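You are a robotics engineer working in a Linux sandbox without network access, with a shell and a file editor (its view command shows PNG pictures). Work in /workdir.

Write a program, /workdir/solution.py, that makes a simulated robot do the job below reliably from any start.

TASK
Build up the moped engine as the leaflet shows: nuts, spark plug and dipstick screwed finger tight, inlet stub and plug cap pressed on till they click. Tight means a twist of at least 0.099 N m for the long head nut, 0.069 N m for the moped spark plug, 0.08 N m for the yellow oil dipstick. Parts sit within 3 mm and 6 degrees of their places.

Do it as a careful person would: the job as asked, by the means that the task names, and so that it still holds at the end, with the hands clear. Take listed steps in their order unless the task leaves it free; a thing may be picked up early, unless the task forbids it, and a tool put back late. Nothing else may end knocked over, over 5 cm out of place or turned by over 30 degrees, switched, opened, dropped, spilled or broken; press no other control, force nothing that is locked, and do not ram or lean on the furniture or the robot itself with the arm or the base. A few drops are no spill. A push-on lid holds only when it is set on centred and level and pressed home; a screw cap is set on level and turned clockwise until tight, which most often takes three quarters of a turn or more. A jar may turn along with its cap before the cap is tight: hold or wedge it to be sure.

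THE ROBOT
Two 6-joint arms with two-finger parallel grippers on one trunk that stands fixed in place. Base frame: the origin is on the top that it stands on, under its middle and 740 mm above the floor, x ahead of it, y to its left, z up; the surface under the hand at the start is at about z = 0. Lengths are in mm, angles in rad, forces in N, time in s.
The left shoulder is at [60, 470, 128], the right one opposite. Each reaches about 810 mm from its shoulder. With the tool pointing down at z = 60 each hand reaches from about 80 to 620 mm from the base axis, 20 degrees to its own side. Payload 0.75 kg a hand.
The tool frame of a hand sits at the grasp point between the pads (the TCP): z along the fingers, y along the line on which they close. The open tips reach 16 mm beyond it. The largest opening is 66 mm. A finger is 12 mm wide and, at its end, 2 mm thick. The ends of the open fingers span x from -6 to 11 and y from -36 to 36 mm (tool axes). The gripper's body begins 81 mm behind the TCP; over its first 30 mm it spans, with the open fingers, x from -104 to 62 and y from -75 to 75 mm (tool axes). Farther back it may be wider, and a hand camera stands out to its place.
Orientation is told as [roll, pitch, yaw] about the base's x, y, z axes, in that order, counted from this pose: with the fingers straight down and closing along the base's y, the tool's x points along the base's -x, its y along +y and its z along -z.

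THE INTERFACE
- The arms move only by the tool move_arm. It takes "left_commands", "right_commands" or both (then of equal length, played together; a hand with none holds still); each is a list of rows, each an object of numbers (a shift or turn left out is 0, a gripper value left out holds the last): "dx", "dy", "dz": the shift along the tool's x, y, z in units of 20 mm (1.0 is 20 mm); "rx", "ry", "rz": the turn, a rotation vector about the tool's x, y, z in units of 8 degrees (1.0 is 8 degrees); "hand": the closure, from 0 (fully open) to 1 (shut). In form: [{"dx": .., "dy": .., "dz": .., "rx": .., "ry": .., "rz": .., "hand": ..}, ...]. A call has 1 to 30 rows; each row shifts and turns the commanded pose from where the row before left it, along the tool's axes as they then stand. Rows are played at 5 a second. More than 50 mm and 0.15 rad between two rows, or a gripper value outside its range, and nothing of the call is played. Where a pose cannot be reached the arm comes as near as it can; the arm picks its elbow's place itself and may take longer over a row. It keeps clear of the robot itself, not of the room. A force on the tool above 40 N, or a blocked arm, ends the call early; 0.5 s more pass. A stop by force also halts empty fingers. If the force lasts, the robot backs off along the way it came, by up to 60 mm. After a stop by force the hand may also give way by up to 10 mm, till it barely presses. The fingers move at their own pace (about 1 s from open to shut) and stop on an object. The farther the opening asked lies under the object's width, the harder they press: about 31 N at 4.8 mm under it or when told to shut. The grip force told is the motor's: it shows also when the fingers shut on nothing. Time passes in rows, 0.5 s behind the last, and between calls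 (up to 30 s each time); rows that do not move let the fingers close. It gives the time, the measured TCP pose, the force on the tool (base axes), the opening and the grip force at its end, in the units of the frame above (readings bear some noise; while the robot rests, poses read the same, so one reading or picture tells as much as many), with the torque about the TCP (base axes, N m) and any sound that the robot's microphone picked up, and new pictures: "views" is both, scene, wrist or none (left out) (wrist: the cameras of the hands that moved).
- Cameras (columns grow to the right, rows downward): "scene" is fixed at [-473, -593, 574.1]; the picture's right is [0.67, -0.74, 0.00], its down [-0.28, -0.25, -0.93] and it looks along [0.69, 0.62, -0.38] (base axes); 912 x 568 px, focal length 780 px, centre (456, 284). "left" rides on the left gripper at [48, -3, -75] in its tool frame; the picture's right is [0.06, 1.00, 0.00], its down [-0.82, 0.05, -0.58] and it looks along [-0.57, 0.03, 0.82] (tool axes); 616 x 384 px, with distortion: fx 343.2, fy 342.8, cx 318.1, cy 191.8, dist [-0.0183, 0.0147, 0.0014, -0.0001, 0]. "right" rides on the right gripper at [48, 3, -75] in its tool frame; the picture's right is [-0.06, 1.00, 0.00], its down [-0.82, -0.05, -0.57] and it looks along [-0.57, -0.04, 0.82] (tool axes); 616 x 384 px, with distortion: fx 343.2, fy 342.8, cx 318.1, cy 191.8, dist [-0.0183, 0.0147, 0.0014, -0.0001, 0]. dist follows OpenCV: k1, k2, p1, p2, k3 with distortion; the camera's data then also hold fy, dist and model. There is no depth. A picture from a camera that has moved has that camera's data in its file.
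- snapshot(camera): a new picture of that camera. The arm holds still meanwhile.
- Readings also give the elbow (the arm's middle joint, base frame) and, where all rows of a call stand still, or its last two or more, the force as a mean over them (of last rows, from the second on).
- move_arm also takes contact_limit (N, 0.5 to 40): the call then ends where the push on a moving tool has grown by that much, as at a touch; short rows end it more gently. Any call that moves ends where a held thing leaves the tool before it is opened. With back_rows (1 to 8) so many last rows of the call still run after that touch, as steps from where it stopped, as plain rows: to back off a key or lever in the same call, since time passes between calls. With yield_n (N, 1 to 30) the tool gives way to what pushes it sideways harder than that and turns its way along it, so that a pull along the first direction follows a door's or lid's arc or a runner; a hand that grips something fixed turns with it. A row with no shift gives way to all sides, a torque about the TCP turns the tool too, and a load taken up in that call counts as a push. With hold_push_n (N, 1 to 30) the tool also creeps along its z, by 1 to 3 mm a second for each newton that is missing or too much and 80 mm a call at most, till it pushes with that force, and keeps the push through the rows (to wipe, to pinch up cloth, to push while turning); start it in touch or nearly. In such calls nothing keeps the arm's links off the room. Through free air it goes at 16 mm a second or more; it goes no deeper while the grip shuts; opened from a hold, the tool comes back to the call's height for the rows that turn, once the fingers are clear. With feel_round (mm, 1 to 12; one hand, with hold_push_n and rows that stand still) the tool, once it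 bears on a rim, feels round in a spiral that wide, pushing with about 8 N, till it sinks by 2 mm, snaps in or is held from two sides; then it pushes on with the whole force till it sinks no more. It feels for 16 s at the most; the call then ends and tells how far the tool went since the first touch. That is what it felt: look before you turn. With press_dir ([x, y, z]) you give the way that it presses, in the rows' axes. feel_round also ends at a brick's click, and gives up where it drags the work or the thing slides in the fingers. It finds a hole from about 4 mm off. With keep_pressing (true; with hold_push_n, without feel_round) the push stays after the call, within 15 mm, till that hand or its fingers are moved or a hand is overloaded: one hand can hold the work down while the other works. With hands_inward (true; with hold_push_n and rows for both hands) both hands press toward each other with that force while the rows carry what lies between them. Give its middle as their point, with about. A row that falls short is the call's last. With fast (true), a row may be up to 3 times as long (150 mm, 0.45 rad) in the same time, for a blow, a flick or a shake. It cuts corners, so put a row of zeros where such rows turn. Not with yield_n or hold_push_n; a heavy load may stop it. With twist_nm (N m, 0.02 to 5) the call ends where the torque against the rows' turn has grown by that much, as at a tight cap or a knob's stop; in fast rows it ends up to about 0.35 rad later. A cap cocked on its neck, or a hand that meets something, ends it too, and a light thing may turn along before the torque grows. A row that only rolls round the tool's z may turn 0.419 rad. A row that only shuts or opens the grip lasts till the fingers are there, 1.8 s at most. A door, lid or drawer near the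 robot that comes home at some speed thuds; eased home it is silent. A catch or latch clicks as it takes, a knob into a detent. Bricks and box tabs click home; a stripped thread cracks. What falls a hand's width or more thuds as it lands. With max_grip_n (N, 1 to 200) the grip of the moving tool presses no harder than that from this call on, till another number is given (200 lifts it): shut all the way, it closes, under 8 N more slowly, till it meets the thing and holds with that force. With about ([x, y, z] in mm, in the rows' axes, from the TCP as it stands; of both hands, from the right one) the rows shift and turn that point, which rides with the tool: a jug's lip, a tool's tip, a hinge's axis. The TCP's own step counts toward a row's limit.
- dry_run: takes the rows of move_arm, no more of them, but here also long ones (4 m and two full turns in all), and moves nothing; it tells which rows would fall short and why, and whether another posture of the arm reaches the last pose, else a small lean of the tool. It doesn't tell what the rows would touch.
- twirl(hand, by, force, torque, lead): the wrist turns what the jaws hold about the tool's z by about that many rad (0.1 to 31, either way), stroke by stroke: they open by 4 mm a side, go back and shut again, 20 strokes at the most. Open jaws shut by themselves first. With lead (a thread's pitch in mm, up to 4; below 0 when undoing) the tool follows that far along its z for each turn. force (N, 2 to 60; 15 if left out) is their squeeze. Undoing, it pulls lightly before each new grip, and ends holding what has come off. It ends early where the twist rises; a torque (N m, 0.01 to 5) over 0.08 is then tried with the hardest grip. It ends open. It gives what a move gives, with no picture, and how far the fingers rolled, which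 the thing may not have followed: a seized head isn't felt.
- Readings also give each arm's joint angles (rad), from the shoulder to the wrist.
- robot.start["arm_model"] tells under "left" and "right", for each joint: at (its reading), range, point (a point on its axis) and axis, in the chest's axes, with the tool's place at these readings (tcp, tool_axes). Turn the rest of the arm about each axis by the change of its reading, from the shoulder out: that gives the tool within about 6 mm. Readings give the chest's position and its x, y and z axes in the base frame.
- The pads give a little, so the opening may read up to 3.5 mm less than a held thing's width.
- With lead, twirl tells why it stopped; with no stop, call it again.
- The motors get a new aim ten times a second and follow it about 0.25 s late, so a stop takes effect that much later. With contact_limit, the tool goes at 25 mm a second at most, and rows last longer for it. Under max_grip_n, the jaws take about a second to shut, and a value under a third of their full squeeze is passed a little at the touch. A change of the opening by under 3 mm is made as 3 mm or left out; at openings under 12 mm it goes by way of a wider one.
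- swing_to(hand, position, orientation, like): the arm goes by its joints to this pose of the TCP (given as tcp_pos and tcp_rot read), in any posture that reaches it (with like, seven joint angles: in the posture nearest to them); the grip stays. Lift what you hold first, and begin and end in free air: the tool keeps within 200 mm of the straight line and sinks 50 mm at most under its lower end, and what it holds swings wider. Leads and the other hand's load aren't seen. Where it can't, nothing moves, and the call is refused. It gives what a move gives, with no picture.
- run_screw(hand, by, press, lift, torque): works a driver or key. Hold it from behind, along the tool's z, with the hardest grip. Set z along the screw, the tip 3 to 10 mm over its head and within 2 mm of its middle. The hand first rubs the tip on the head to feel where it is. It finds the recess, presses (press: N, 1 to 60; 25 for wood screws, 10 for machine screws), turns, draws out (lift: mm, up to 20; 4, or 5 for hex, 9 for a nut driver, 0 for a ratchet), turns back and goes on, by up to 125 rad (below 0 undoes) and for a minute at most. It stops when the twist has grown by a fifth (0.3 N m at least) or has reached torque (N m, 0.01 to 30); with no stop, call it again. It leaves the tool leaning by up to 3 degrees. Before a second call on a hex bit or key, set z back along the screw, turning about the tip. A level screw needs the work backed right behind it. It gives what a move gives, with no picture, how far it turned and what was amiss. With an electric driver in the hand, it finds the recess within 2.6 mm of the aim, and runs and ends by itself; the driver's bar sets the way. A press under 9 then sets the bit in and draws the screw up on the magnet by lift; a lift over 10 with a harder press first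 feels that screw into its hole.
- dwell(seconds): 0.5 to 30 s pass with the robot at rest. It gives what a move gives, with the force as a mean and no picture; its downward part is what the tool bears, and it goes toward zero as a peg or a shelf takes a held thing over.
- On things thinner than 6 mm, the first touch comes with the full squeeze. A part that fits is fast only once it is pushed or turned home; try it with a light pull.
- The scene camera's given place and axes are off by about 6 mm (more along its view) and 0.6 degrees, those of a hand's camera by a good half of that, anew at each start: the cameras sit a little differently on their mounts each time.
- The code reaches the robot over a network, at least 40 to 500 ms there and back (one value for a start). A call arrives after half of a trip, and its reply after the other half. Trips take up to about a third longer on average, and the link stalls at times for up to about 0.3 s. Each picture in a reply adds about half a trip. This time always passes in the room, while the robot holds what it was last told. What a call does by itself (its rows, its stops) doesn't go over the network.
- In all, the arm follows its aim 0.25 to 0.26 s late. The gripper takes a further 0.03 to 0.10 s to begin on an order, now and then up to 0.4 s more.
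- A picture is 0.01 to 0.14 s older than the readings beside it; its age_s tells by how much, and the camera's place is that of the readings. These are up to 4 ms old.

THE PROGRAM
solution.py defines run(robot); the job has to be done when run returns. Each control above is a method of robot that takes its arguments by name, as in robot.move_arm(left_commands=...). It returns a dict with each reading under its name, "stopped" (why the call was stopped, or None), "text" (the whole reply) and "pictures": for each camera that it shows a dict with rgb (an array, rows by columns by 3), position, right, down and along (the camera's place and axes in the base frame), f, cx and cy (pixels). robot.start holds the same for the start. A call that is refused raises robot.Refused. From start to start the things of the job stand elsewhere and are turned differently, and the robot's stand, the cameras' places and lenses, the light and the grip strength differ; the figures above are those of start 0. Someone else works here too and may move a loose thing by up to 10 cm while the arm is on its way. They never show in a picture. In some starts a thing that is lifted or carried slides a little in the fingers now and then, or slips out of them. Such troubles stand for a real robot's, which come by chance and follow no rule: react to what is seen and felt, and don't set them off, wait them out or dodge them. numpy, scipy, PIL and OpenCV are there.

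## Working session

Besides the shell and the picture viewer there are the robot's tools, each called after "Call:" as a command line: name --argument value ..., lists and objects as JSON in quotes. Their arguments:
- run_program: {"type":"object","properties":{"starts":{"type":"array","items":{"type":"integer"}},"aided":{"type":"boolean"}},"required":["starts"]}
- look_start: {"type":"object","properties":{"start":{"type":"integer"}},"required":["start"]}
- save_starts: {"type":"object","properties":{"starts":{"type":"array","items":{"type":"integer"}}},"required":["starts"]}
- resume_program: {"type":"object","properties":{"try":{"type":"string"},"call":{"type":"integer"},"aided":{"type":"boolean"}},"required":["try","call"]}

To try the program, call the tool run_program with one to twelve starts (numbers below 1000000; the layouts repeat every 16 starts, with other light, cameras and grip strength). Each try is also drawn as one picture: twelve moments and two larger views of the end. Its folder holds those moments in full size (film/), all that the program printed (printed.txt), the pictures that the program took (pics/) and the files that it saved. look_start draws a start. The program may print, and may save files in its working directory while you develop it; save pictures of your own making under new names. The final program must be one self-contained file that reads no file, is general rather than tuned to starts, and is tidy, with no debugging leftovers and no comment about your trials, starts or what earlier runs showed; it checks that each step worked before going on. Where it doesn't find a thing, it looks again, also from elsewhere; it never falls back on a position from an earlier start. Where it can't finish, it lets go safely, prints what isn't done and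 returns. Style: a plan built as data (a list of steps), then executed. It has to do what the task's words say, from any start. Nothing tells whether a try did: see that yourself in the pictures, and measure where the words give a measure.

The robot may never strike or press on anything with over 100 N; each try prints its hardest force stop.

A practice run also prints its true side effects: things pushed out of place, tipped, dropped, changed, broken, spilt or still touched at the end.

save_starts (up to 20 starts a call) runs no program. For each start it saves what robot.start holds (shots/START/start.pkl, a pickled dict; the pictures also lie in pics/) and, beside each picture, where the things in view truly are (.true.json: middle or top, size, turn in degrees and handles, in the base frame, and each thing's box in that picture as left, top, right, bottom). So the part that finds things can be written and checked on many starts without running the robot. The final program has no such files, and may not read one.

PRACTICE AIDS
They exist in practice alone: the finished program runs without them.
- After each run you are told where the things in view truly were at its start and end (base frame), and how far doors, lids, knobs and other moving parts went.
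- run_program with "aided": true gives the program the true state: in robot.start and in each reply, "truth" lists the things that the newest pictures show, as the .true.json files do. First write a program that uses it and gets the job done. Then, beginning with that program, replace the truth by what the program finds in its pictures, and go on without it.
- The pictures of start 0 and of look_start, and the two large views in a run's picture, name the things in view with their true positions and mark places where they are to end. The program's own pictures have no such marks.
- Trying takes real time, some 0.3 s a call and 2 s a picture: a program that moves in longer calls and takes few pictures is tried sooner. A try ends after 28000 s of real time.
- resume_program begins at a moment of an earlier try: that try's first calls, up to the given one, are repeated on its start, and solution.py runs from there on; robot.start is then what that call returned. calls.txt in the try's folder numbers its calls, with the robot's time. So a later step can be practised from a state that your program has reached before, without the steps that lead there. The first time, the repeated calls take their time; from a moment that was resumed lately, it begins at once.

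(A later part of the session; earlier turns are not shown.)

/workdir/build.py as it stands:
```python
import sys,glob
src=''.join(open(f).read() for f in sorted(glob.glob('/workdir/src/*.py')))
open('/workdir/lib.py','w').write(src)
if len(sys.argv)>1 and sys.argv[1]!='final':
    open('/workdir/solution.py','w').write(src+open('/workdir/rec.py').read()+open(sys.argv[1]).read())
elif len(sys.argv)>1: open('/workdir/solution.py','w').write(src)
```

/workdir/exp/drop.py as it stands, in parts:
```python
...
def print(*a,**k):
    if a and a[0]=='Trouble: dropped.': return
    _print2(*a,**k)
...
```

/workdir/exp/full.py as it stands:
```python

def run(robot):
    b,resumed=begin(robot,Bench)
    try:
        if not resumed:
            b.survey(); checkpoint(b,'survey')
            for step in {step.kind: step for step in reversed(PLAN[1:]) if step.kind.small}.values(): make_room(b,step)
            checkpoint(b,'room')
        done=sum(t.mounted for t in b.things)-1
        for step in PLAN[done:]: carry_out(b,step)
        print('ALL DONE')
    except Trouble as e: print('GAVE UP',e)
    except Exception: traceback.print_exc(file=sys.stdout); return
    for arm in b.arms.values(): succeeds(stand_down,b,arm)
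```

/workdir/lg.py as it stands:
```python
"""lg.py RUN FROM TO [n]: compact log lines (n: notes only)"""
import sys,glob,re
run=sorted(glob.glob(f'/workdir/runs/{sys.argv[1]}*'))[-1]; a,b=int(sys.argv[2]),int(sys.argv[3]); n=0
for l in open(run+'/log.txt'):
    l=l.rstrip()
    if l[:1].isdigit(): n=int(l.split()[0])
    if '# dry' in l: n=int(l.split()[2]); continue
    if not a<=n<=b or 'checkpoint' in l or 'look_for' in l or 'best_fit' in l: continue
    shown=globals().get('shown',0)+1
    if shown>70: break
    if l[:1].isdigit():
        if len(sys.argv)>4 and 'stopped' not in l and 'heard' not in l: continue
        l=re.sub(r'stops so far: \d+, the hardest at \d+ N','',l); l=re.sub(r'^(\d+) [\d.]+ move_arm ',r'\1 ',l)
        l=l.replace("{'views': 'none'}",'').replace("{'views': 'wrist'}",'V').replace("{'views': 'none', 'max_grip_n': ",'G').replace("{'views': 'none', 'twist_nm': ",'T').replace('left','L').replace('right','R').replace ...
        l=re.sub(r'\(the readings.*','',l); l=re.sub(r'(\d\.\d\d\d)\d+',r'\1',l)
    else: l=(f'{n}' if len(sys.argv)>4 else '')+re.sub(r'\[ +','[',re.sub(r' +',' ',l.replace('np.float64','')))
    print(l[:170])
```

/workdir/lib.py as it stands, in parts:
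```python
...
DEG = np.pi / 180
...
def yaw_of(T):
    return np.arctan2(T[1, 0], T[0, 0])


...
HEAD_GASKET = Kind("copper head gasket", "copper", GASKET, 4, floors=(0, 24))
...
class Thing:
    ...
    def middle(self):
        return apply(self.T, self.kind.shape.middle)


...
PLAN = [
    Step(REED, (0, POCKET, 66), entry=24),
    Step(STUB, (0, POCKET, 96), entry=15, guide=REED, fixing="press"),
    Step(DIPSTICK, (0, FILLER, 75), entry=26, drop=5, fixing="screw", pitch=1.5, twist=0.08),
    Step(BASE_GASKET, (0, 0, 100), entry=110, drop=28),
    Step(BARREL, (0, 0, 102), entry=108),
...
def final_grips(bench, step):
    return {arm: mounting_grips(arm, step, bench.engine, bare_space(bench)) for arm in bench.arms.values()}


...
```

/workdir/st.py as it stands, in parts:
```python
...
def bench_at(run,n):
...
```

```bash
cd /workdir && cat dv.py st.py an64.py; cat runs/039_start28/printed.txt | cut -c1-150 | head -80; cat runs/039_start28/ck/list.txt | head -40
```

```text
"""offline: lib + rec helpers in one namespace"""
exec(open('/workdir/lib.py').read()+open('/workdir/rec.py').read())
Arm.barred=lambda *a: False
"""state(run, ck, n): bench from checkpoint with the arms' readings at call n"""
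from dv import *
import dv,glob,json
from PIL import Image
def cks(run): return sorted(int(os.path.basename(p)[:-4]) for p in glob.glob(f'runs/{run}/ck/*.pkl'))
def bench_at(run,n):
    k=max(c for c in cks(run) if c<=n); b=undump(f'runs/{run}/ck/{k}.pkl')
    f=open(f'runs/{run}/log.pkl','rb')
    while True:
        try: m,name,kw,r=pickle.load(f)
        except EOFError: break
        if m>n: break
        if m>k and name!='snapshot':
            for a in b.arms.values(): a.read(r)
    return b
def search(run,n):
    p=max(p for p in glob.glob(f'runs/{run}/dbg/*_search.pkl') if int(os.path.basename(p)[:4])<=n)
    things,i,views,radius,ledges,true=undump(p); b=bench_at(run,n); b.things=things; b.engine=things[1]
    return b,things[i],views,radius,ledges,true
from st import *
import collections
for run,n in (('038_start18',350),('038_start19',243),('038_start20',1182)):
    b,part,views,radius,ledges,true=search(run,n)
    part.T=b.sightings(part,views,radius,ledges)[0]; part.lost=False
    space=Space(screens_of(b.others(part))); kind=part.kind; rows=[]
    for grip in [*top_grips(kind),*other_grips(kind,part.T)]:
        tool=part.T@grip.T
        for arm in b.arms.values():
            if tool[2,2]<-0.6 and comfort(arm,tool)>-np.inf:
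                top=grip.waist is HOLDS[kind].top or kind.flat
                c=max((space.clearance(part.T@shift(z=4.5*top)@g.T,hand_clouds(round(g.width+4))),g.depth) for g in grip.shallower())
                rows.append((round(c[0],1),c[1],arm.hand,grip.waist.z,round(angle_between(tool[:3,2],-Z)/DEG),round(space.clearance(tool@shift(z=-STANDOFF),hand_clouds(round(grip.width+5))),1),round(space.leeway(arm,tool,[]),1),round(comfort(arm,tool),1)))
    print(run,len(rows)); [print('  ',*r) for r in sorted(rows,reverse=True)[:7]]
    print([ (t.kind.name,t.middle.round()) for t in b.others(part) if norm((t.middle-part.middle)[:2])<150])
<45 block@123 <140 stub@201 <218 [257] Trouble: the fingers missed the dipstick.
[279] Trouble: the dipstick is not where it was.
[316] Trouble: the dipstick is not where it was.
dipstick@381 <395 [471] Trouble: the green base gasket is not to be found.
[516] Trouble: the green base gasket slipped out of the fingers.
[582] Trouble: the green base gasket is not to be found.
[645] Trouble: the green base gasket is not to be found.

FAILED green base gasket 645
barrel@692 <704 [796] Trouble: the copper head gasket does not get into the right hand.
[878] Trouble: the copper head gasket does not get into the right hand.
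[958] Trouble: the copper head gasket does not get into the right hand.
[1042] Trouble: the copper head gasket does not get into the right hand.

FAILED copper head gasket 1042
head@1074 <1089 washer@1141 washer@1178 <1197 [1234] Trouble: the washer slipped out of the fingers.
[1278] Trouble: the washer does not sit on its seat.
[1285] Trouble: the washer is not where it was.
[1298] Trouble: the washer slipped out of the fingers.
[1341] Trouble: the washer does not sit on its seat.
[1355] Trouble: the left arm was stopped in row 4 (left hand): the force on the tool passed its limit at 47 N (the readings are from after the stop); 

FAILED washer 1356
<1391 [1421] Trouble: the washer slipped out of the fingers.
[1521] Trouble: the washer does not get into the right hand.
[1550] Trouble: the washer slipped out of the fingers.
[1573] Trouble: the washer is not where it was.

FAILED washer 1573
[1598] Trouble: the head nut is not where it was.
[1626] Trouble: the head nut slipped out of the fingers.
<1660 nut@1727 <1744 [1788] Trouble: the head nut slipped out of the fingers.
nut@1862 <1879 [1907] Trouble: the head nut slipped out of the fingers.
[2002] Trouble: the head nut is not to be found.
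nut@2094 <2111 [2215] Trouble: the head nut does not get into the right hand.
[2299] Trouble: the head nut does not get into the right hand.
[2382] Trouble: the head nut does not get into the right hand.
[2465] Trouble: the head nut does not get into the right hand.

FAILED head nut 2465
<2481 [2523] Trouble: the spark plug is not where it was.
plug@2593 <2610 [2680] Trouble: the plug cap sits askew in the fingers.
cap@2731 END
30 survey
42 brought reed block
45 dropped reed block
95 brought reed block
123 mounted reed block
140 dropped inlet stub
170 brought inlet stub
201 mounted inlet stub
218 dropped dipstick
361 brought dipstick
381 mounted dipstick
392 brought green base gasket
395 dropped green base gasket
513 brought green base gasket
661 brought barrel
692 mounted barrel
704 dropped copper head gasket
1055 brought cylinder head
1074 mounted cylinder head
1086 brought washer
1089 dropped washer
1117 brought washer
1141 mounted washer
1152 brought washer
1178 mounted washer
1197 dropped washer
1227 brought washer
1391 dropped washer
1660 dropped head nut
1706 brought head nut
1727 mounted head nut
1744 dropped head nut
1840 brought head nut
1862 mounted head nut
1879 dropped head nut
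2073 brought head nut
2094 mounted head nut
2111 dropped head nut
2481 dropped spark plug
2572 brought spark plug
```

```bash
cd /workdir && cat src/65_grips.py src/50_parts.py
```

```text
# ------------------------------------------------------------------- grips

class Waist:
    """A level z of a part at which the fingers can close on a certain width.

    headings are those, in degrees, along which they can close (None: any), or with lengthwise they close along
    the part's axis. out is how far the place lies off that axis, off where it is to lie along the tool's x,
    and give how much less than the width the fingers may read.
    """

    def __init__(self, z, width, headings=None, out=0.0, off=PAD, give=7.0, lengthwise=False):
        self.z, self.width, self.out, self.off, self.least = z, width, out, off, max(width - give, 1.8)
        self.round, self.lengthwise = headings is None, lengthwise
        self.angles = np.radians(range(0, 180, 15) if self.round else headings)


class Holds:
    """How a kind of part is held: with the fingertips down to the waist top to mount it, at a low waist to
    hand it over, and at a spare one to get it out of a corner.

    stands tells that it can be left upright on the table, and leans by how many degrees the hand may lean at
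    the top. squeeze and weight are in N.
    """

    def __init__(self, top, low=(), spare=(), stands=True, leans=(0,), squeeze=200, weight=0.0):
        self.top, self.low, self.waists = top, low, [*low, *spare]
        self.stands, self.leans, self.squeeze, self.weight = stands, np.radians(leans), squeeze, weight


LEANS = (0, 20, -20, 32, -32, 44, -44)
GASKET_HOLDS = Holds(Waist(-3, 61, [0, 90]), spare=[Waist(1, 7.3, [a for a in range(0, 360, 15) if a % 90 in (0, 15, 75)], out=26.9)], leans=LEANS)
HOLDS = {
    REED: Holds(Waist(33, 25.8), [Waist(18, 27, [0]), Waist(22, 19, [90])], [Waist(39, 25.8)], stands=False, leans=LEANS),
    STUB: Holds(Waist(17, 36), [Waist(6, 36, give=12)],
                [Waist(25, 36, give=12), Waist(16, 31.7, give=12, lengthwise=True)], squeeze=8),
    DIPSTICK: Holds(Waist(34, 11.4, [90], off=0), [Waist(17, 14.2, give=13)],
                    [Waist(30, 27.4), Waist(41, 11.4, [90]), Waist(41, 23.4, [0]), Waist(12, 5.6)], stands=False),
    BASE_GASKET: GASKET_HOLDS,
    HEAD_GASKET: GASKET_HOLDS,
    BARREL: Holds(Waist(52, 22.4, [0, 90, 180, 270], out=34.8), leans=LEANS[:3], weight=2.0),
    HEAD: Holds(Waist(18, 30.8, [90]), leans=LEANS[:5], weight=1.0),
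    WASHER: Holds(Waist(-3, 16.8), leans=LEANS),
    NUT: Holds(Waist(15, 14, [30, 90, 150], off=0), [Waist(4, 14.5)], [Waist(13.5, 14.5), Waist(13.5, 26.6, lengthwise=True)]),
    PLUG: Holds(Waist(40, 11.6, off=0), [Waist(22, 22)], [Waist(42, 11.6)]),
    CAP: Holds(Waist(24, 19), [Waist(9, 19)],
               [Waist(22, 19), Waist(33, 19), Waist(46, 11.6), Waist(25.8, 51.7, lengthwise=True)]),
}


class Grip:
    """A hold at a waist of a part, with the fingertips depth beyond the point at; T is the tool in the part's frame."""

    def __init__(self, waist, at, approach, closing, depth):
        self.waist, self.width, self.at, self.depth = waist, waist.width, at, depth
        across = np.cross(closing, approach)
        self.T = pose(at - waist.off * across - (TIP - depth) * approach, np.c_[across, closing, approach])
        self.upright = approach[2] < -0.99

    def shallower(self):
        """This grip, and the same with the fingertips ever less deep."""
        yield self
        for depth in (7, 5.5, 4, 3):
            if depth < self.depth and self.depth > 4:
                yield Grip(self.waist, self.at, self.T[:3, 2], self.T[:3, 1], depth)


@lru_cache(maxsize=None)
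def top_grips(kind):
    """The grips at the top waist. A leaning hand takes a flat part with the lower corners of its fingertips."""
    waist, grips = HOLDS[kind].top, []
    for lean, angle in product(HOLDS[kind].leans, waist.angles):
        approach = exp(heading(angle) * lean) @ -Z
        at = Z * (waist.z + 4 + 3 * abs(lean)) + waist.out * heading(angle) + 1.5 * kind.flat * unit(approach * (1, 1, 0))
        grips += [Grip(waist, at, approach, side * heading(angle), 4) for side in (1, -1)]
    return grips


def other_grips(kind, T):
    """The grips at other waists that come down on a part at pose T."""
    up = T[2, :3]
    for waist in HOLDS[kind].waists:
        for closing in [Z] if waist.lengthwise else map(heading, waist.angles + np.arctan2(-up[0], up[1]) * waist.round):
            if abs(up @ closing) < 0.52:
                down = -unit(up - (up @ closing) * closing)
                for lean in np.radians(range(-48, 49, 12)):
                    approach = exp(closing * lean) @ down
                    yield from (Grip(waist, Z * waist.z + waist.out * closing, approach, side * closing, 9) for side in (1, -1))


def ends_of(kind, T):
    """The pose of a part, and for one whose ends are alike also that with its ends changed over."""
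    return [T, T @ shift(z=27) @ turn(X, np.pi)] if kind is NUT else [T]


def spun_like(kind, T, like):
    """T turned about its own z to lie as like does, where that makes next to no difference to the part."""
    return frame(T[:3, 3], T[:3, 2], like[:3, 0]) if kind.turns in (0, 6) else T


def at_rest(kind, T):
    """T set level, and down on what it lies on, where it is off by no more than an error of measurement."""
    if angle_between(T[:3, 2], Z) < (12 if kind is WASHER else 5) * DEG:
        T = frame(apply(T, kind.shape.middle), Z, T[:3, 0]) @ pose(-kind.shape.middle)
    lowest = apply(T, kind.shape.corners)[:, 2].min()
    floor = min(kind.floors, key=lambda z: abs(z - lowest))
    return shift(z=floor - lowest if abs(floor - lowest) < 2 or lowest < 0 else 0) @ T


def comfort(arm, T):
    """How well the arm reaches T: at most 0, and minus infinity if it does not."""
    q = arm.joints(T)
    if q is None:
        return -np.inf
    cramped = np.maximum(0.45 - np.minimum(q - JOINT_LOW, JOINT_HIGH - q), 0)
    return -8 * (cramped ** 2).sum() - 0.05 * q[5] ** 2 - 0.3 * q[3] ** 2


def widest_room(space, T, width):
    """The room that fingers about to close on this width have on both their sides, and the opening for it."""
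    return max((min(margin, space.clearance(T, hand_clouds(opening))), opening)
               for margin in (6, 4, 2.5) for opening in [min(round(width + 2 * margin), round(WIDEST))])


# -------------------------------------------------- the engine and its parts
# A part's frame has its origin at the middle of its underside and z up, as the part is mounted.
# The engine's frame lies on the table under the cylinder; its y points away from the gearbox.

STUDS = [(28.0, -28.0), (-28.0, 28.0), (-28.0, -28.0), (28.0, 28.0)]
STUD_TOP, POCKET, FILLER = 210.0, -83.0, -144.0


def sideways(points, axis, at):
    """Points of an upright solid, laid along axis x (0) or y (1) and moved to at."""
    return points[:, [[2, 0, 1], [1, 2, 0]][axis]] + at


def stud_holes(r, z):
    return [circle(r, z, x, y, 16) for x, y in STUDS]


class Kind:
    """A kind of thing.

    turns tells in how many turns about its z it looks the same (0: in any), and nearly in how many it almost
    does. rests are the ways that it may lie, as degrees of tilt and of spin, floors the heights that it may lie
    at, and swing how far it may be turned. patch picks the solids that have its colour.
    """

    def __init__(self, name, colour, shape, turns=1, nearly=1, rests=((0, 0),), floors=(0, 12), swing=180, patch=slice(None)):
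        self.name, self.colour, self.shape, self.turns, self.nearly = name, colour, shape, turns, nearly
        self.rests, self.floors, self.swing, self.patches = rests, floors, swing * DEG, shape.solids[patch]
        self.height = shape.corners[:, 2].max()
        self.small, self.flat = bool(shape.radius < 40), bool(self.height < 4)


def leaflet(x, left, right, depth):
    return np.array([(x + back, y, z) for back, z in ((0, 0), (0, 3), (151, 265), (154, 265), (depth, 0)) for y in (left, right)])


ENGINE = Kind("engine", "red", Shape(
    [block(75, 122.5, 0, 5, y=-51), *(rod(3.2, 100, STUD_TOP, x, y, 16) for x, y in STUDS), rod(23.5, 100, 143.6),
     block(47, 47, 64, 100, corner=12), block(40, 62.3, 62, 90, y=-105.6, corner=12), rod(13.7, 90, 101, y=FILLER)],
    [oblong(15.2, 10.4, 90, y=POCKET), circle(8.5, 101, y=FILLER)],
    [block(44, 108, 5, 62, y=-61), sideways(rod(42, -63, 0), 0, (0, 0, 52)), sideways(rod(29, -53, 0), 0, (0, -112, 42)),
     sideways(rod(7, -69, 0), 0, (0, -112, 42))], spacing=2), floors=(0,), patch=slice(1), swing=20)
BOARD = Kind("parts board", "wood", Shape(
    [block(105, 109.6, 0, 12), block(23.8, 104.8, 12, 42, x=76), block(3.2, 75, 12, 20, x=-80, y=30)],
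    [oblong(14.2, 10.3, 42, x=76, y=75), oblong(8.3, 8.3, 42, x=76, y=-70)], spacing=3), floors=(0,), patch=slice(1), swing=20)
LEAFLET = Kind("leaflet", "grey", Shape(
    [leaflet(0, 210.4, -210.4, 3)], bulk=[leaflet(4, 209, -209, 200), block(14, 209, 0, 1, x=15)], spacing=4),
    floors=(0,), patch=slice(2, 3), swing=25)
NEXT_JOB = Kind("job next door", "grey", Shape([], bulk=[
    leaflet(135, -660, -1100, 200), block(100, 90, 0, 12, 10, -598), block(92, 74, 12, 60, 6, -598),
    block(15, 15, 60, 74, 80, -536), block(80, 120, 0, 150, 10, -848)]))
RACK = Kind("gasket rack", "wood", Shape(
    [block(100, 44.7, 0, 12), block(95, 3.5, 12, 24, y=13), block(95, 3.5, 12, 24, y=-13)], spacing=3), 2, floors=(0,), patch=slice(1))
STAND = Kind("robot's stand", "grey", Shape([], bulk=[
    rod(53, 0, 62), rod(35, 62, 100), np.r_[circle(31, 100, x=-7), circle(31, 550, x=-157)],
    *(rod(r, low, high, *at[:2], n=16) for at in SHOULDER.values() for r, low, high in ((110, 0, 25), (65, 25, 170)))]))
REED = Kind("reed block", "yellow", Shape(
    [np.r_[oblong(13.5, 2, 0), oblong(13.5, 9.5, 16.5), oblong(13.5, 9.5, 28)], block(20.4, 17.5, 28, 30.5), rod(12.9, 30.5, 44.7)],
    [circle(10.3, 44.7)]), 2, 4, rests=[(0, 0), (64, 0), (108, 0), (76, 90), (118, 90), (180, 0)], patch=slice(1, 3))
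STUB = Kind("inlet stub", "grey", Shape(
    [rod(17.6, 0, 31.7), rod(18, 3.3, 10), rod(18, 21.7, 28.5)], [circle(13.7, 31.7), circle(13.7, 0)[::-1]]),
    0, rests=[(0, 0), (20, 0), (90, 0)])
DIPSTICK = Kind("dipstick", "yellow", Shape(
    [rod(2.8, 0.2, 20, n=16), rod(7.1, 20, 28), rod(13.7, 28, 32), block(11.7, 5.7, 32, 47.5, corner=2.5)]),
    2, rests=[(97, 90), (117, 0), (69, 0), (69, 90), (180, 0)])
GASKET = Shape([rod(30.5, 0.3, 2, n=48), *(rod(8.6, 0.3, 2, x, y, 20) for x, y in STUDS)],
               [circle(24, 2, n=48), *stud_holes(4.1, 2)])
BASE_GASKET = Kind("green base gasket", "green", GASKET, 4, floors=(0, 24))
HEAD_GASKET = Kind("copper head gasket", "copper", GASKET, 4, floors=(0, 24))
FINS, PORT = block(46, 46, 0, 70, corner=12), sideways(circle(11, 66), 1, (0, 0, 28))
PIPE = [sideways(piece, 1, (0, 0, 28)) for piece in (rod(13, 46, 60), rod(16, 60, 66))]
EXHAUST = Shape(PIPE, [PORT], [FINS])
BARREL = Kind("barrel", "grey", Shape(
    [FINS, *PIPE], [circle(33.2, 70), circle(23.6, 70), *stud_holes(4.1, 70), PORT], spacing=1.5), 1, 4, floors=(0,))
HEAD = Kind("cylinder head", "grey", Shape(
    [block(46, 46, 0, 11.6, corner=12), *(rod(8.7, 11.6, 22, x, y, 20) for x, y in STUDS), rod(12.4, 11.6, 15),
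     *(fin for s in (1, -1) for fin in (block(37.5, 1.1, 11.6, 33, y=44 * s), block(44.5, 1.1, 11.6, 35.5, y=14.3 * s),
                                        block(13.6, 1.1, 11.6, 35.5, x=30.9 * s)))],
    [circle(7.4, 15), *stud_holes(4.2, 22)], spacing=1.5), 2, 4, floors=(0,))
WASHER = Kind("washer", "yellow", Shape([rod(8.4, 0, 3)], [circle(3.85, 3, n=16)], spacing=0.7), 0, floors=(0, 12, 20))
NUT = Kind("head nut", "grey", Shape(
    [rod(7.5, 0.2, 26.8, n=6)], [circle(3.5, 26.8, n=16), circle(3.5, 0.2, n=16)[::-1]], spacing=0.7),
    6, rests=[(90, 0), (65, 0), (0, 0)])
PLUG = Kind("spark plug", "grey", Shape(
    [rod(7, 0, 10.5), rod(9.5, 10.5, 19), rod(11.9, 19, 26.5, n=6), np.r_[rod(5.75, 26.5, 56.6, n=20), circle(4.6, 57.8, n=20)],
     np.r_[rod(2.9, 57.8, 64.9, n=16), circle(2, 65.8, n=16)]]), 6, rests=[(0, 0), (100, 0)], floors=(0, 12, 31.5))
CAP = Kind("plug cap", "red", Shape([np.r_[rod(9.5, 0, 39), circle(8, 41)], rod(5.8, 41, 51.7)]), 0, rests=[(90, 0), (0, 0)], patch=slice(1))
```

```bash
cd /workdir && python3 build.py && cat > an74.py <<'E'
from st import *
b=bench_at('039_start28',704)
step=PLAN[5]; final=final_grips(b,step)
print({a.hand:len(v) for a,v in final.items()})
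for t in b.things: print(t.kind.name,t.middle.round(),t.mounted,t.lost, round(yaw_of(t.T)/DEG))
part=[t for t in b.things if t.kind is HEAD_GASKET][0]
E
OMP_NUM_THREADS=1 python3 an74.py; python3 lg.py 039_start28 692 800 | cut -c1-170 | head -70
```

```text
{'left': 0, 'right': 0}
robot's stand [ -9.   0. 275.] False False 0
engine [292. 152. 107.] True False 0
job next door [ 415. -601.  142.] False False 0
leaflet [539. 152. 136.] False False 1
parts board [ 296. -134.   20.] False False 0
gasket rack [273. 546.  12.] False False 15
barrel [293. 213. 135.] True False 1
cylinder head [302. 382.  17.] False False 17
green base gasket [354. 263. 250.] True True -53
copper head gasket [325. 561.  58.] False True 14
plug cap [134.  -4.  11.] False False 144
dipstick [292.  57. 105.] True False 135
reed block [292. 119.  90.] True False -179
inlet stub [292. 119. 113.] True False -1
spark plug [ 372. -133.   64.] False False -29
washer [ 216. -166.   20.] False False -5
washer [ 216. -126.   20.] False False -4
washer [216. -86.  21.] False False -5
washer [216. -46.  22.] False False -5
head nut [375. 257.  11.] False False -58
head nut [393. 205.   7.] False False 126
head nut [ 323. -129.   19.] False False 159
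head nut [ 437. -174.    7.] False False 109
692 L 22 V [277.0 170.8 258.2] [-1.5 3.1 -1.8] [-0.02 0.02 -0.02] 30.8 0.1
 # sits True [0. -0.3 -2.8] False
 # pick copper head gasket [326. 560. 24.] ((-3.0), 'left', 'z', -3, 'd', 4, 'open', 66, 'tilt', 1) 0.0s
694 L 23 V [337.5 568.0 124.7] [-2.6 -1.1 -1.5] [0.01 0.09 0.05] 30.8 0.1
696 L 11 V [293.0 582.0 114.8] [2.8 1.2 0.7] [-0.05 0.04 0.04] 30.8 0.0
 # sight copper head gasket 2 73 [326. 560. 24.] -> [([326.0, 561.0, 25.0], 0), ([326.0, 561.0, 25.0], 0)] 0s TRUE [[328, 562, 25]]
 # pick copper head gasket [326. 561. 25.] ((-3.0), 'left', 'z', -3, 'd', 4, 'open', 66, 'tilt', 0) 0.0s
697 L 2 G200} [292.4 582.9 114.8] [1.2 1.4 0.3] [-0.03 0.03 0.03] 65.8 0.2
699 L 13 V [330.7 567.6 69.7] [-2.0 1.1 0.0] [-0.02 0.03 -0.04] 65.8 0.0
700 L 3  [331.0 566.1 51.0] [0.7 0.0 1.1] [-0.01 0.02 -0.08] 65.8 0.1
701 L 3  [331.9 566.0 37.9] [1.4 -0.7 2.2] [-0.01 0.01 0.03] 65.8 0.0
702 L 2 G200} [331.7 566.0 37.7] [1.3 -0.1 4.7] [-0.04 -0.05 0.0] 60.7 32.9
703 L 7  [331.2 566.7 70.6] [-1.5 0.0 -1.9] [-0.04 -0.03 0.03] 66.0 0.1
704 2123.1 swing_to L 0 {'hand': 'L'} [330.5 566.7 70.7] [-1.3 -0.7 -0.7] [-0.01 -0.03 -0.01] 66.0 0.0
 # DROP copper head gasket [325. 561. 58.]
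 # bring TROUBLE dropped
 # pick copper head gasket [325. 561. 58.] None 0.0s
706 L 11 V [264.8 573.6 214.8] [-0.8 -0.1 -1.5] [0.01 -0.06 0.02] 66.0 0.1
708 L 9 V [250.7 523.8 182.1] [1.6 0.7 1.5] [0.03 0.02 -0.05] 66.0 0.1
710 L 9 V [269.7 555.8 216.3] [-3.2 -0.7 -0.9] [0.1 -0.06 -0.05] 66.0 0.0
712 L 30  [304.5 618.9 247.8] [0.0 -0.7 -1.6] [-0.03 0.0 0.06] 66.0 0.1
713 L 8 V [307.2 623.2 250.7] [-0.2 -0.6 -1.5] [-0.05 0.02 0.07] 66.0 0.1
 # sight copper head gasket 4 130 [325. 561. 58.] -> [([325.0, 560.0, 25.0], 0)] 7s TRUE [[328, 562, 25]]
715 L 14 V [319.3 598.8 117.0] [0.7 0.7 2.0] [-0.04 0.03 -0.03] 66.0 0.0
717 L 22 V [289.6 563.3 119.2] [2.0 1.2 0.8] [0.01 0.02 -0.05] 66.0 0.2
719 L 21 V [332.2 530.9 123.6] [-2.5 0.7 -0.4] [-0.05 -0.02 0.0] 66.0 0.0
 # sight copper head gasket 3 73 [325. 560. 25.] -> [([325.0, 560.0, 25.0], 0), ([325.0, 560.0, 25.0], 0)] 2s TRUE [[328, 562, 25]]
 # pick copper head gasket [325. 560. 25.] ((-3.0), 'left', 'z', -3, 'd', 4, 'open', 66, 'tilt', 0) 0.0s
720 L 2 G200} [332.8 530.4 124.2] [-1.4 0.6 -0.2] [-0.06 -0.03 -0.04] 66.0 0.0
722 L 20 V [329.2 565.4 69.8] [-0.4 -0.1 1.8] [0.03 0.05 0.0] 66.0 0.1
723 L 4  [329.7 565.1 52.0] [0.8 0.4 2.0] [-0.01 0.03 -0.02] 66.0 0.1
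724 L 3  [330.5 564.3 38.0] [1.1 0.5 1.3] [0.03 0.03 0.02] 66.0 0.1
725 L 2 G200} [330.3 564.2 37.8] [1.0 -0.1 6.9] [-0.14 0.06 0.04] 60.7 32.5
726 L 7 V [329.1 564.6 70.3] [-0.3 -0.2 -2.5] [0.04 -0.04 -0.01] 60.7 32.8
 # held moved [-0.1 -0.5 0.3] [-0.1 -0.4 0.1] off plan [0.2 -0.5 0.5] [-0.1 -0.4 0.1] q0.57
728 L 8 V [330.9 566.0 50.5] [1.5 -0.8 1.5] [0.05 0.04 0.04] 60.7 32.8
 # held moved [0.1 0. -0.2] [0. 0.1 0. ] off plan [0.3 -0.5 0.4] [-0.1 -0.2 0.2] q0.58
729 L 4  [331.7 565.9 37.8] [1.0 0.0 2.2] [0.01 0.03 0.01] 60.7 32.9
730 L 2 G200} [331.5 566.5 36.9] [0.8 0.4 1.5] [-0.03 0.05 -0.03] 66.0 0.1
731 L 4  [331.1 566.2 69.7] [0.2 -0.8 -2.2] [0.03 -0.04 0.03] 66.0 0.1
 # pick copper head gasket [327. 561. 25.] ((-3.0), 'left', 'z', -3, 'd', 4, 'open', 66, 'tilt', 0) 0.1s
733 L 9 V [337.2 568.5 126.6] [-2.2 -0.1 -0.4] [0.04 -0.05 0.07] 66.0 0.1
735 L 22 V [323.7 599.9 115.8] [2.3 0.7 -0.5] [0.02 0.05 0.01] 66.0 0.0
 # sight copper head gasket 2 73 [327. 561. 25.] -> [([327.0, 560.0, 25.0], 0)] 0s TRUE [[329, 562, 25], [329, 562, 37], [327, 560, 57]]
 # pick copper head gasket [327. 560. 25.] ((-3.0), 'left', 'z', -3, 'd', 4, 'open', 66, 'tilt', 0) 0.0s
736 L 2 G200} [323.5 599.8 115.7] [3.3 0.3 0.6] [0.02 0.04 0.06] 66.0 0.1
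738 L 25 V [330.6 566.1 68.9] [2.5 1.0 -1.2] [0.0 0.06 -0.07] 66.0 0.1
739 L 3  [332.2 565.5 51.9] [0.3 1.2 2.2] [0.02 0.05 -0.04] 66.0 0.1
740 L 3  [332.0 565.2 37.8] [1.2 -0.1 1.4] [-0.02 0.03 0.02] 66.0 0.0
741 L 2 G200} [331.8 565.3 37.4] [1.9 0.5 8.3] [-0.02 0.12 0.03] 60.7 33.1
742 L 7 V [331.1 565.9 68.7] [0.6 -0.8 -2.8] [0.05 0.01 -0.01] 60.7 32.6
 # held moved [-0.1 -0.5 0.2] [0.1 -0.6 -0.1] off plan [-0. -0.5 0. ] [0.1 -0.6 -0.1] q0.58
744 L 7 V [330.7 566.0 49.0] [0.1 -0.3 0.9] [-0.01 0.03 0.0] 60.7 32.8
 # held moved [0. 0. -0.1] [0. 0.1 0. ] off plan [-0. -0.5 -0.1] [0.1 -0.5 -0. ] q0.58
745 L 4  [331.3 566.2 37.2] [-0.6 0.5 6.7] [0.04 0.1 -0.03] 60.7 33.3
746 L 2 G200} [331.5 566.9 36.5] [0.2 0.5 1.9] [0.01 0.03 -0.05] 66.0 0.0
747 L 4  [330.9 566.4 69.2] [-0.3 -0.2 -2.2] [0.04 -0.01 0.04] 66.0 0.0
 # pick copper head gasket [327. 561. 25.] ((-3.0), 'left', 'z', -3, 'd', 4, 'open', 66, 'tilt', 0) 0.0s
749 L 9 V [336.9 568.8 125.7] [-2.7 -0.6 -1.0] [-0.01 -0.04 0.05] 66.0 0.1
751 L 22 V [323.3 600.1 115.9] [2.5 0.5 -1.1] [0.01 0.0 0.05] 66.0 0.0
 # sight copper head gasket 2 73 [327. 561. 25.] -> [([327.0, 561.0, 25.0], 0)] 0s TRUE [[329, 562, 25], [329, 562, 36], [329, 561, 56]]
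 # pick copper head gasket [327. 561. 25.] ((-3.0), 'left', 'z', -3, 'd', 4, 'open', 66, 'tilt', 0) 0.0s
752 L 2 G200} [323.1 600.1 115.9] [2.2 0.9 0.7] [-0.01 0.0 0.02] 66.0 0.1
754 L 25 V [331.2 567.2 69.8] [3.2 1.5 -0.8] [-0.03 0.06 0.0] 66.0 0.1
755 L 4  [331.8 566.2 51.3] [0.1 0.7 1.3] [0.0 0.07 -0.01] 66.0 0.0
756 L 3  [332.3 565.2 38.0] [0.8 0.1 1.8] [-0.03 0.06 0.01] 66.0 0.2
757 L 2 G200} [332.2 564.8 36.7] [0.7 -0.9 7.8] [-0.2 0.08 0.01] 60.7 33.0
758 L 7 V [331.4 565.4 67.7] [1.1 -0.2 -2.8] [0.03 -0.04 -0.04] 60.7 32.6
 # held moved [-0.2 -0.5 0.4] [-0.1 -0.6 0. ] off plan [0.3 -0.5 -0.5] [-0.1 -0.5 0. ] q0.57
760 L 7 V [330.5 566.3 48.7] [0.5 -0.4 1.2] [-0.02 0.04 0.02] 60.7 33.3
```

```bash
cd /workdir && rm -f RESUME && cp -r src src_bak_ctx14 && python3 build.py exp/full.py && grep -n "RESUME" rec.py | head; df -h /workdir | tail -1; du -sh runs
```

```text
148:    """the bench, fresh or from the checkpoint named in /workdir/RESUME"""
151:        path=open('/workdir/RESUME').read().strip(); REC=Rec(robot,int(os.path.basename(path)[:-4])); bench=undump(path)
/dev/vda        252G   52G   31G  64% /
50G	runs
```

```bash
cd /workdir && sed -n 145,160p rec.py | cut -c1-200; du -s runs/* | sort -n | tail -5; for d in runs/0[012]*; do rm -rf $d/pics $d/dbg $d/film; done; df -h /workdir | tail -1
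```

```text
        if REC and 'file' not in k and a and str(a[0]).startswith('Trouble'): note(*a); a=(f'[{REC.n}]',*a)
        _print(*a,**k)
def begin(robot,make):
    """the bench, fresh or from the checkpoint named in /workdir/RESUME"""
    global REC
    if robot.start['clock']>0.5:
        path=open('/workdir/RESUME').read().strip(); REC=Rec(robot,int(os.path.basename(path)[:-4])); bench=undump(path)
        for t in bench.things:
            for k,v in (('lost',False),('seat',None),('picked',t.T),('fitter',None),('guided',False),('misses',[]),('fast',False)): t.__dict__.setdefault(k,v)
        for a in bench.arms.values():
            a.read(robot.start); a.__dict__.setdefault('heard',''); a.__dict__.setdefault('span',a.width)
        bench.__dict__.setdefault('random',np.random.default_rng(0))
        for a in bench.arms.values():
            if a.grip: a.grip.upright=a.grip.T[2,2]<-0.99
        return bench,True
    REC=Rec(robot); return make(REC),False
2902644	runs/039_start29
3026152	runs/035_start8
3146808	runs/039_start26
3354192	runs/038_start19
3519812	runs/038_start23
/dev/vda        252G   50G   32G  62% /
```

```bash
cd /workdir && du -sh runs/039_start26/* runs/037_start8/* | sort -h | tail -12; for d in runs/03[0-8]*; do rm -rf $d/dbg; done; for d in runs/03[01246]* runs/038*; do rm -rf $d/pics; done; df -h /workdir | tail -1
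```

```text
1.5M	runs/039_start26/film.png
1.6M	runs/037_start8/film.png
3.3M	runs/037_start8/log.pkl
3.4M	runs/037_start8/film
3.5M	runs/039_start26/film
6.9M	runs/039_start26/log.pkl
113M	runs/037_start8/pics
136M	runs/037_start8/ck
169M	runs/039_start26/ck
218M	runs/039_start26/pics
692M	runs/037_start8/dbg
2.7G	runs/039_start26/dbg
/dev/vda        252G   24G   58G  29% /
```

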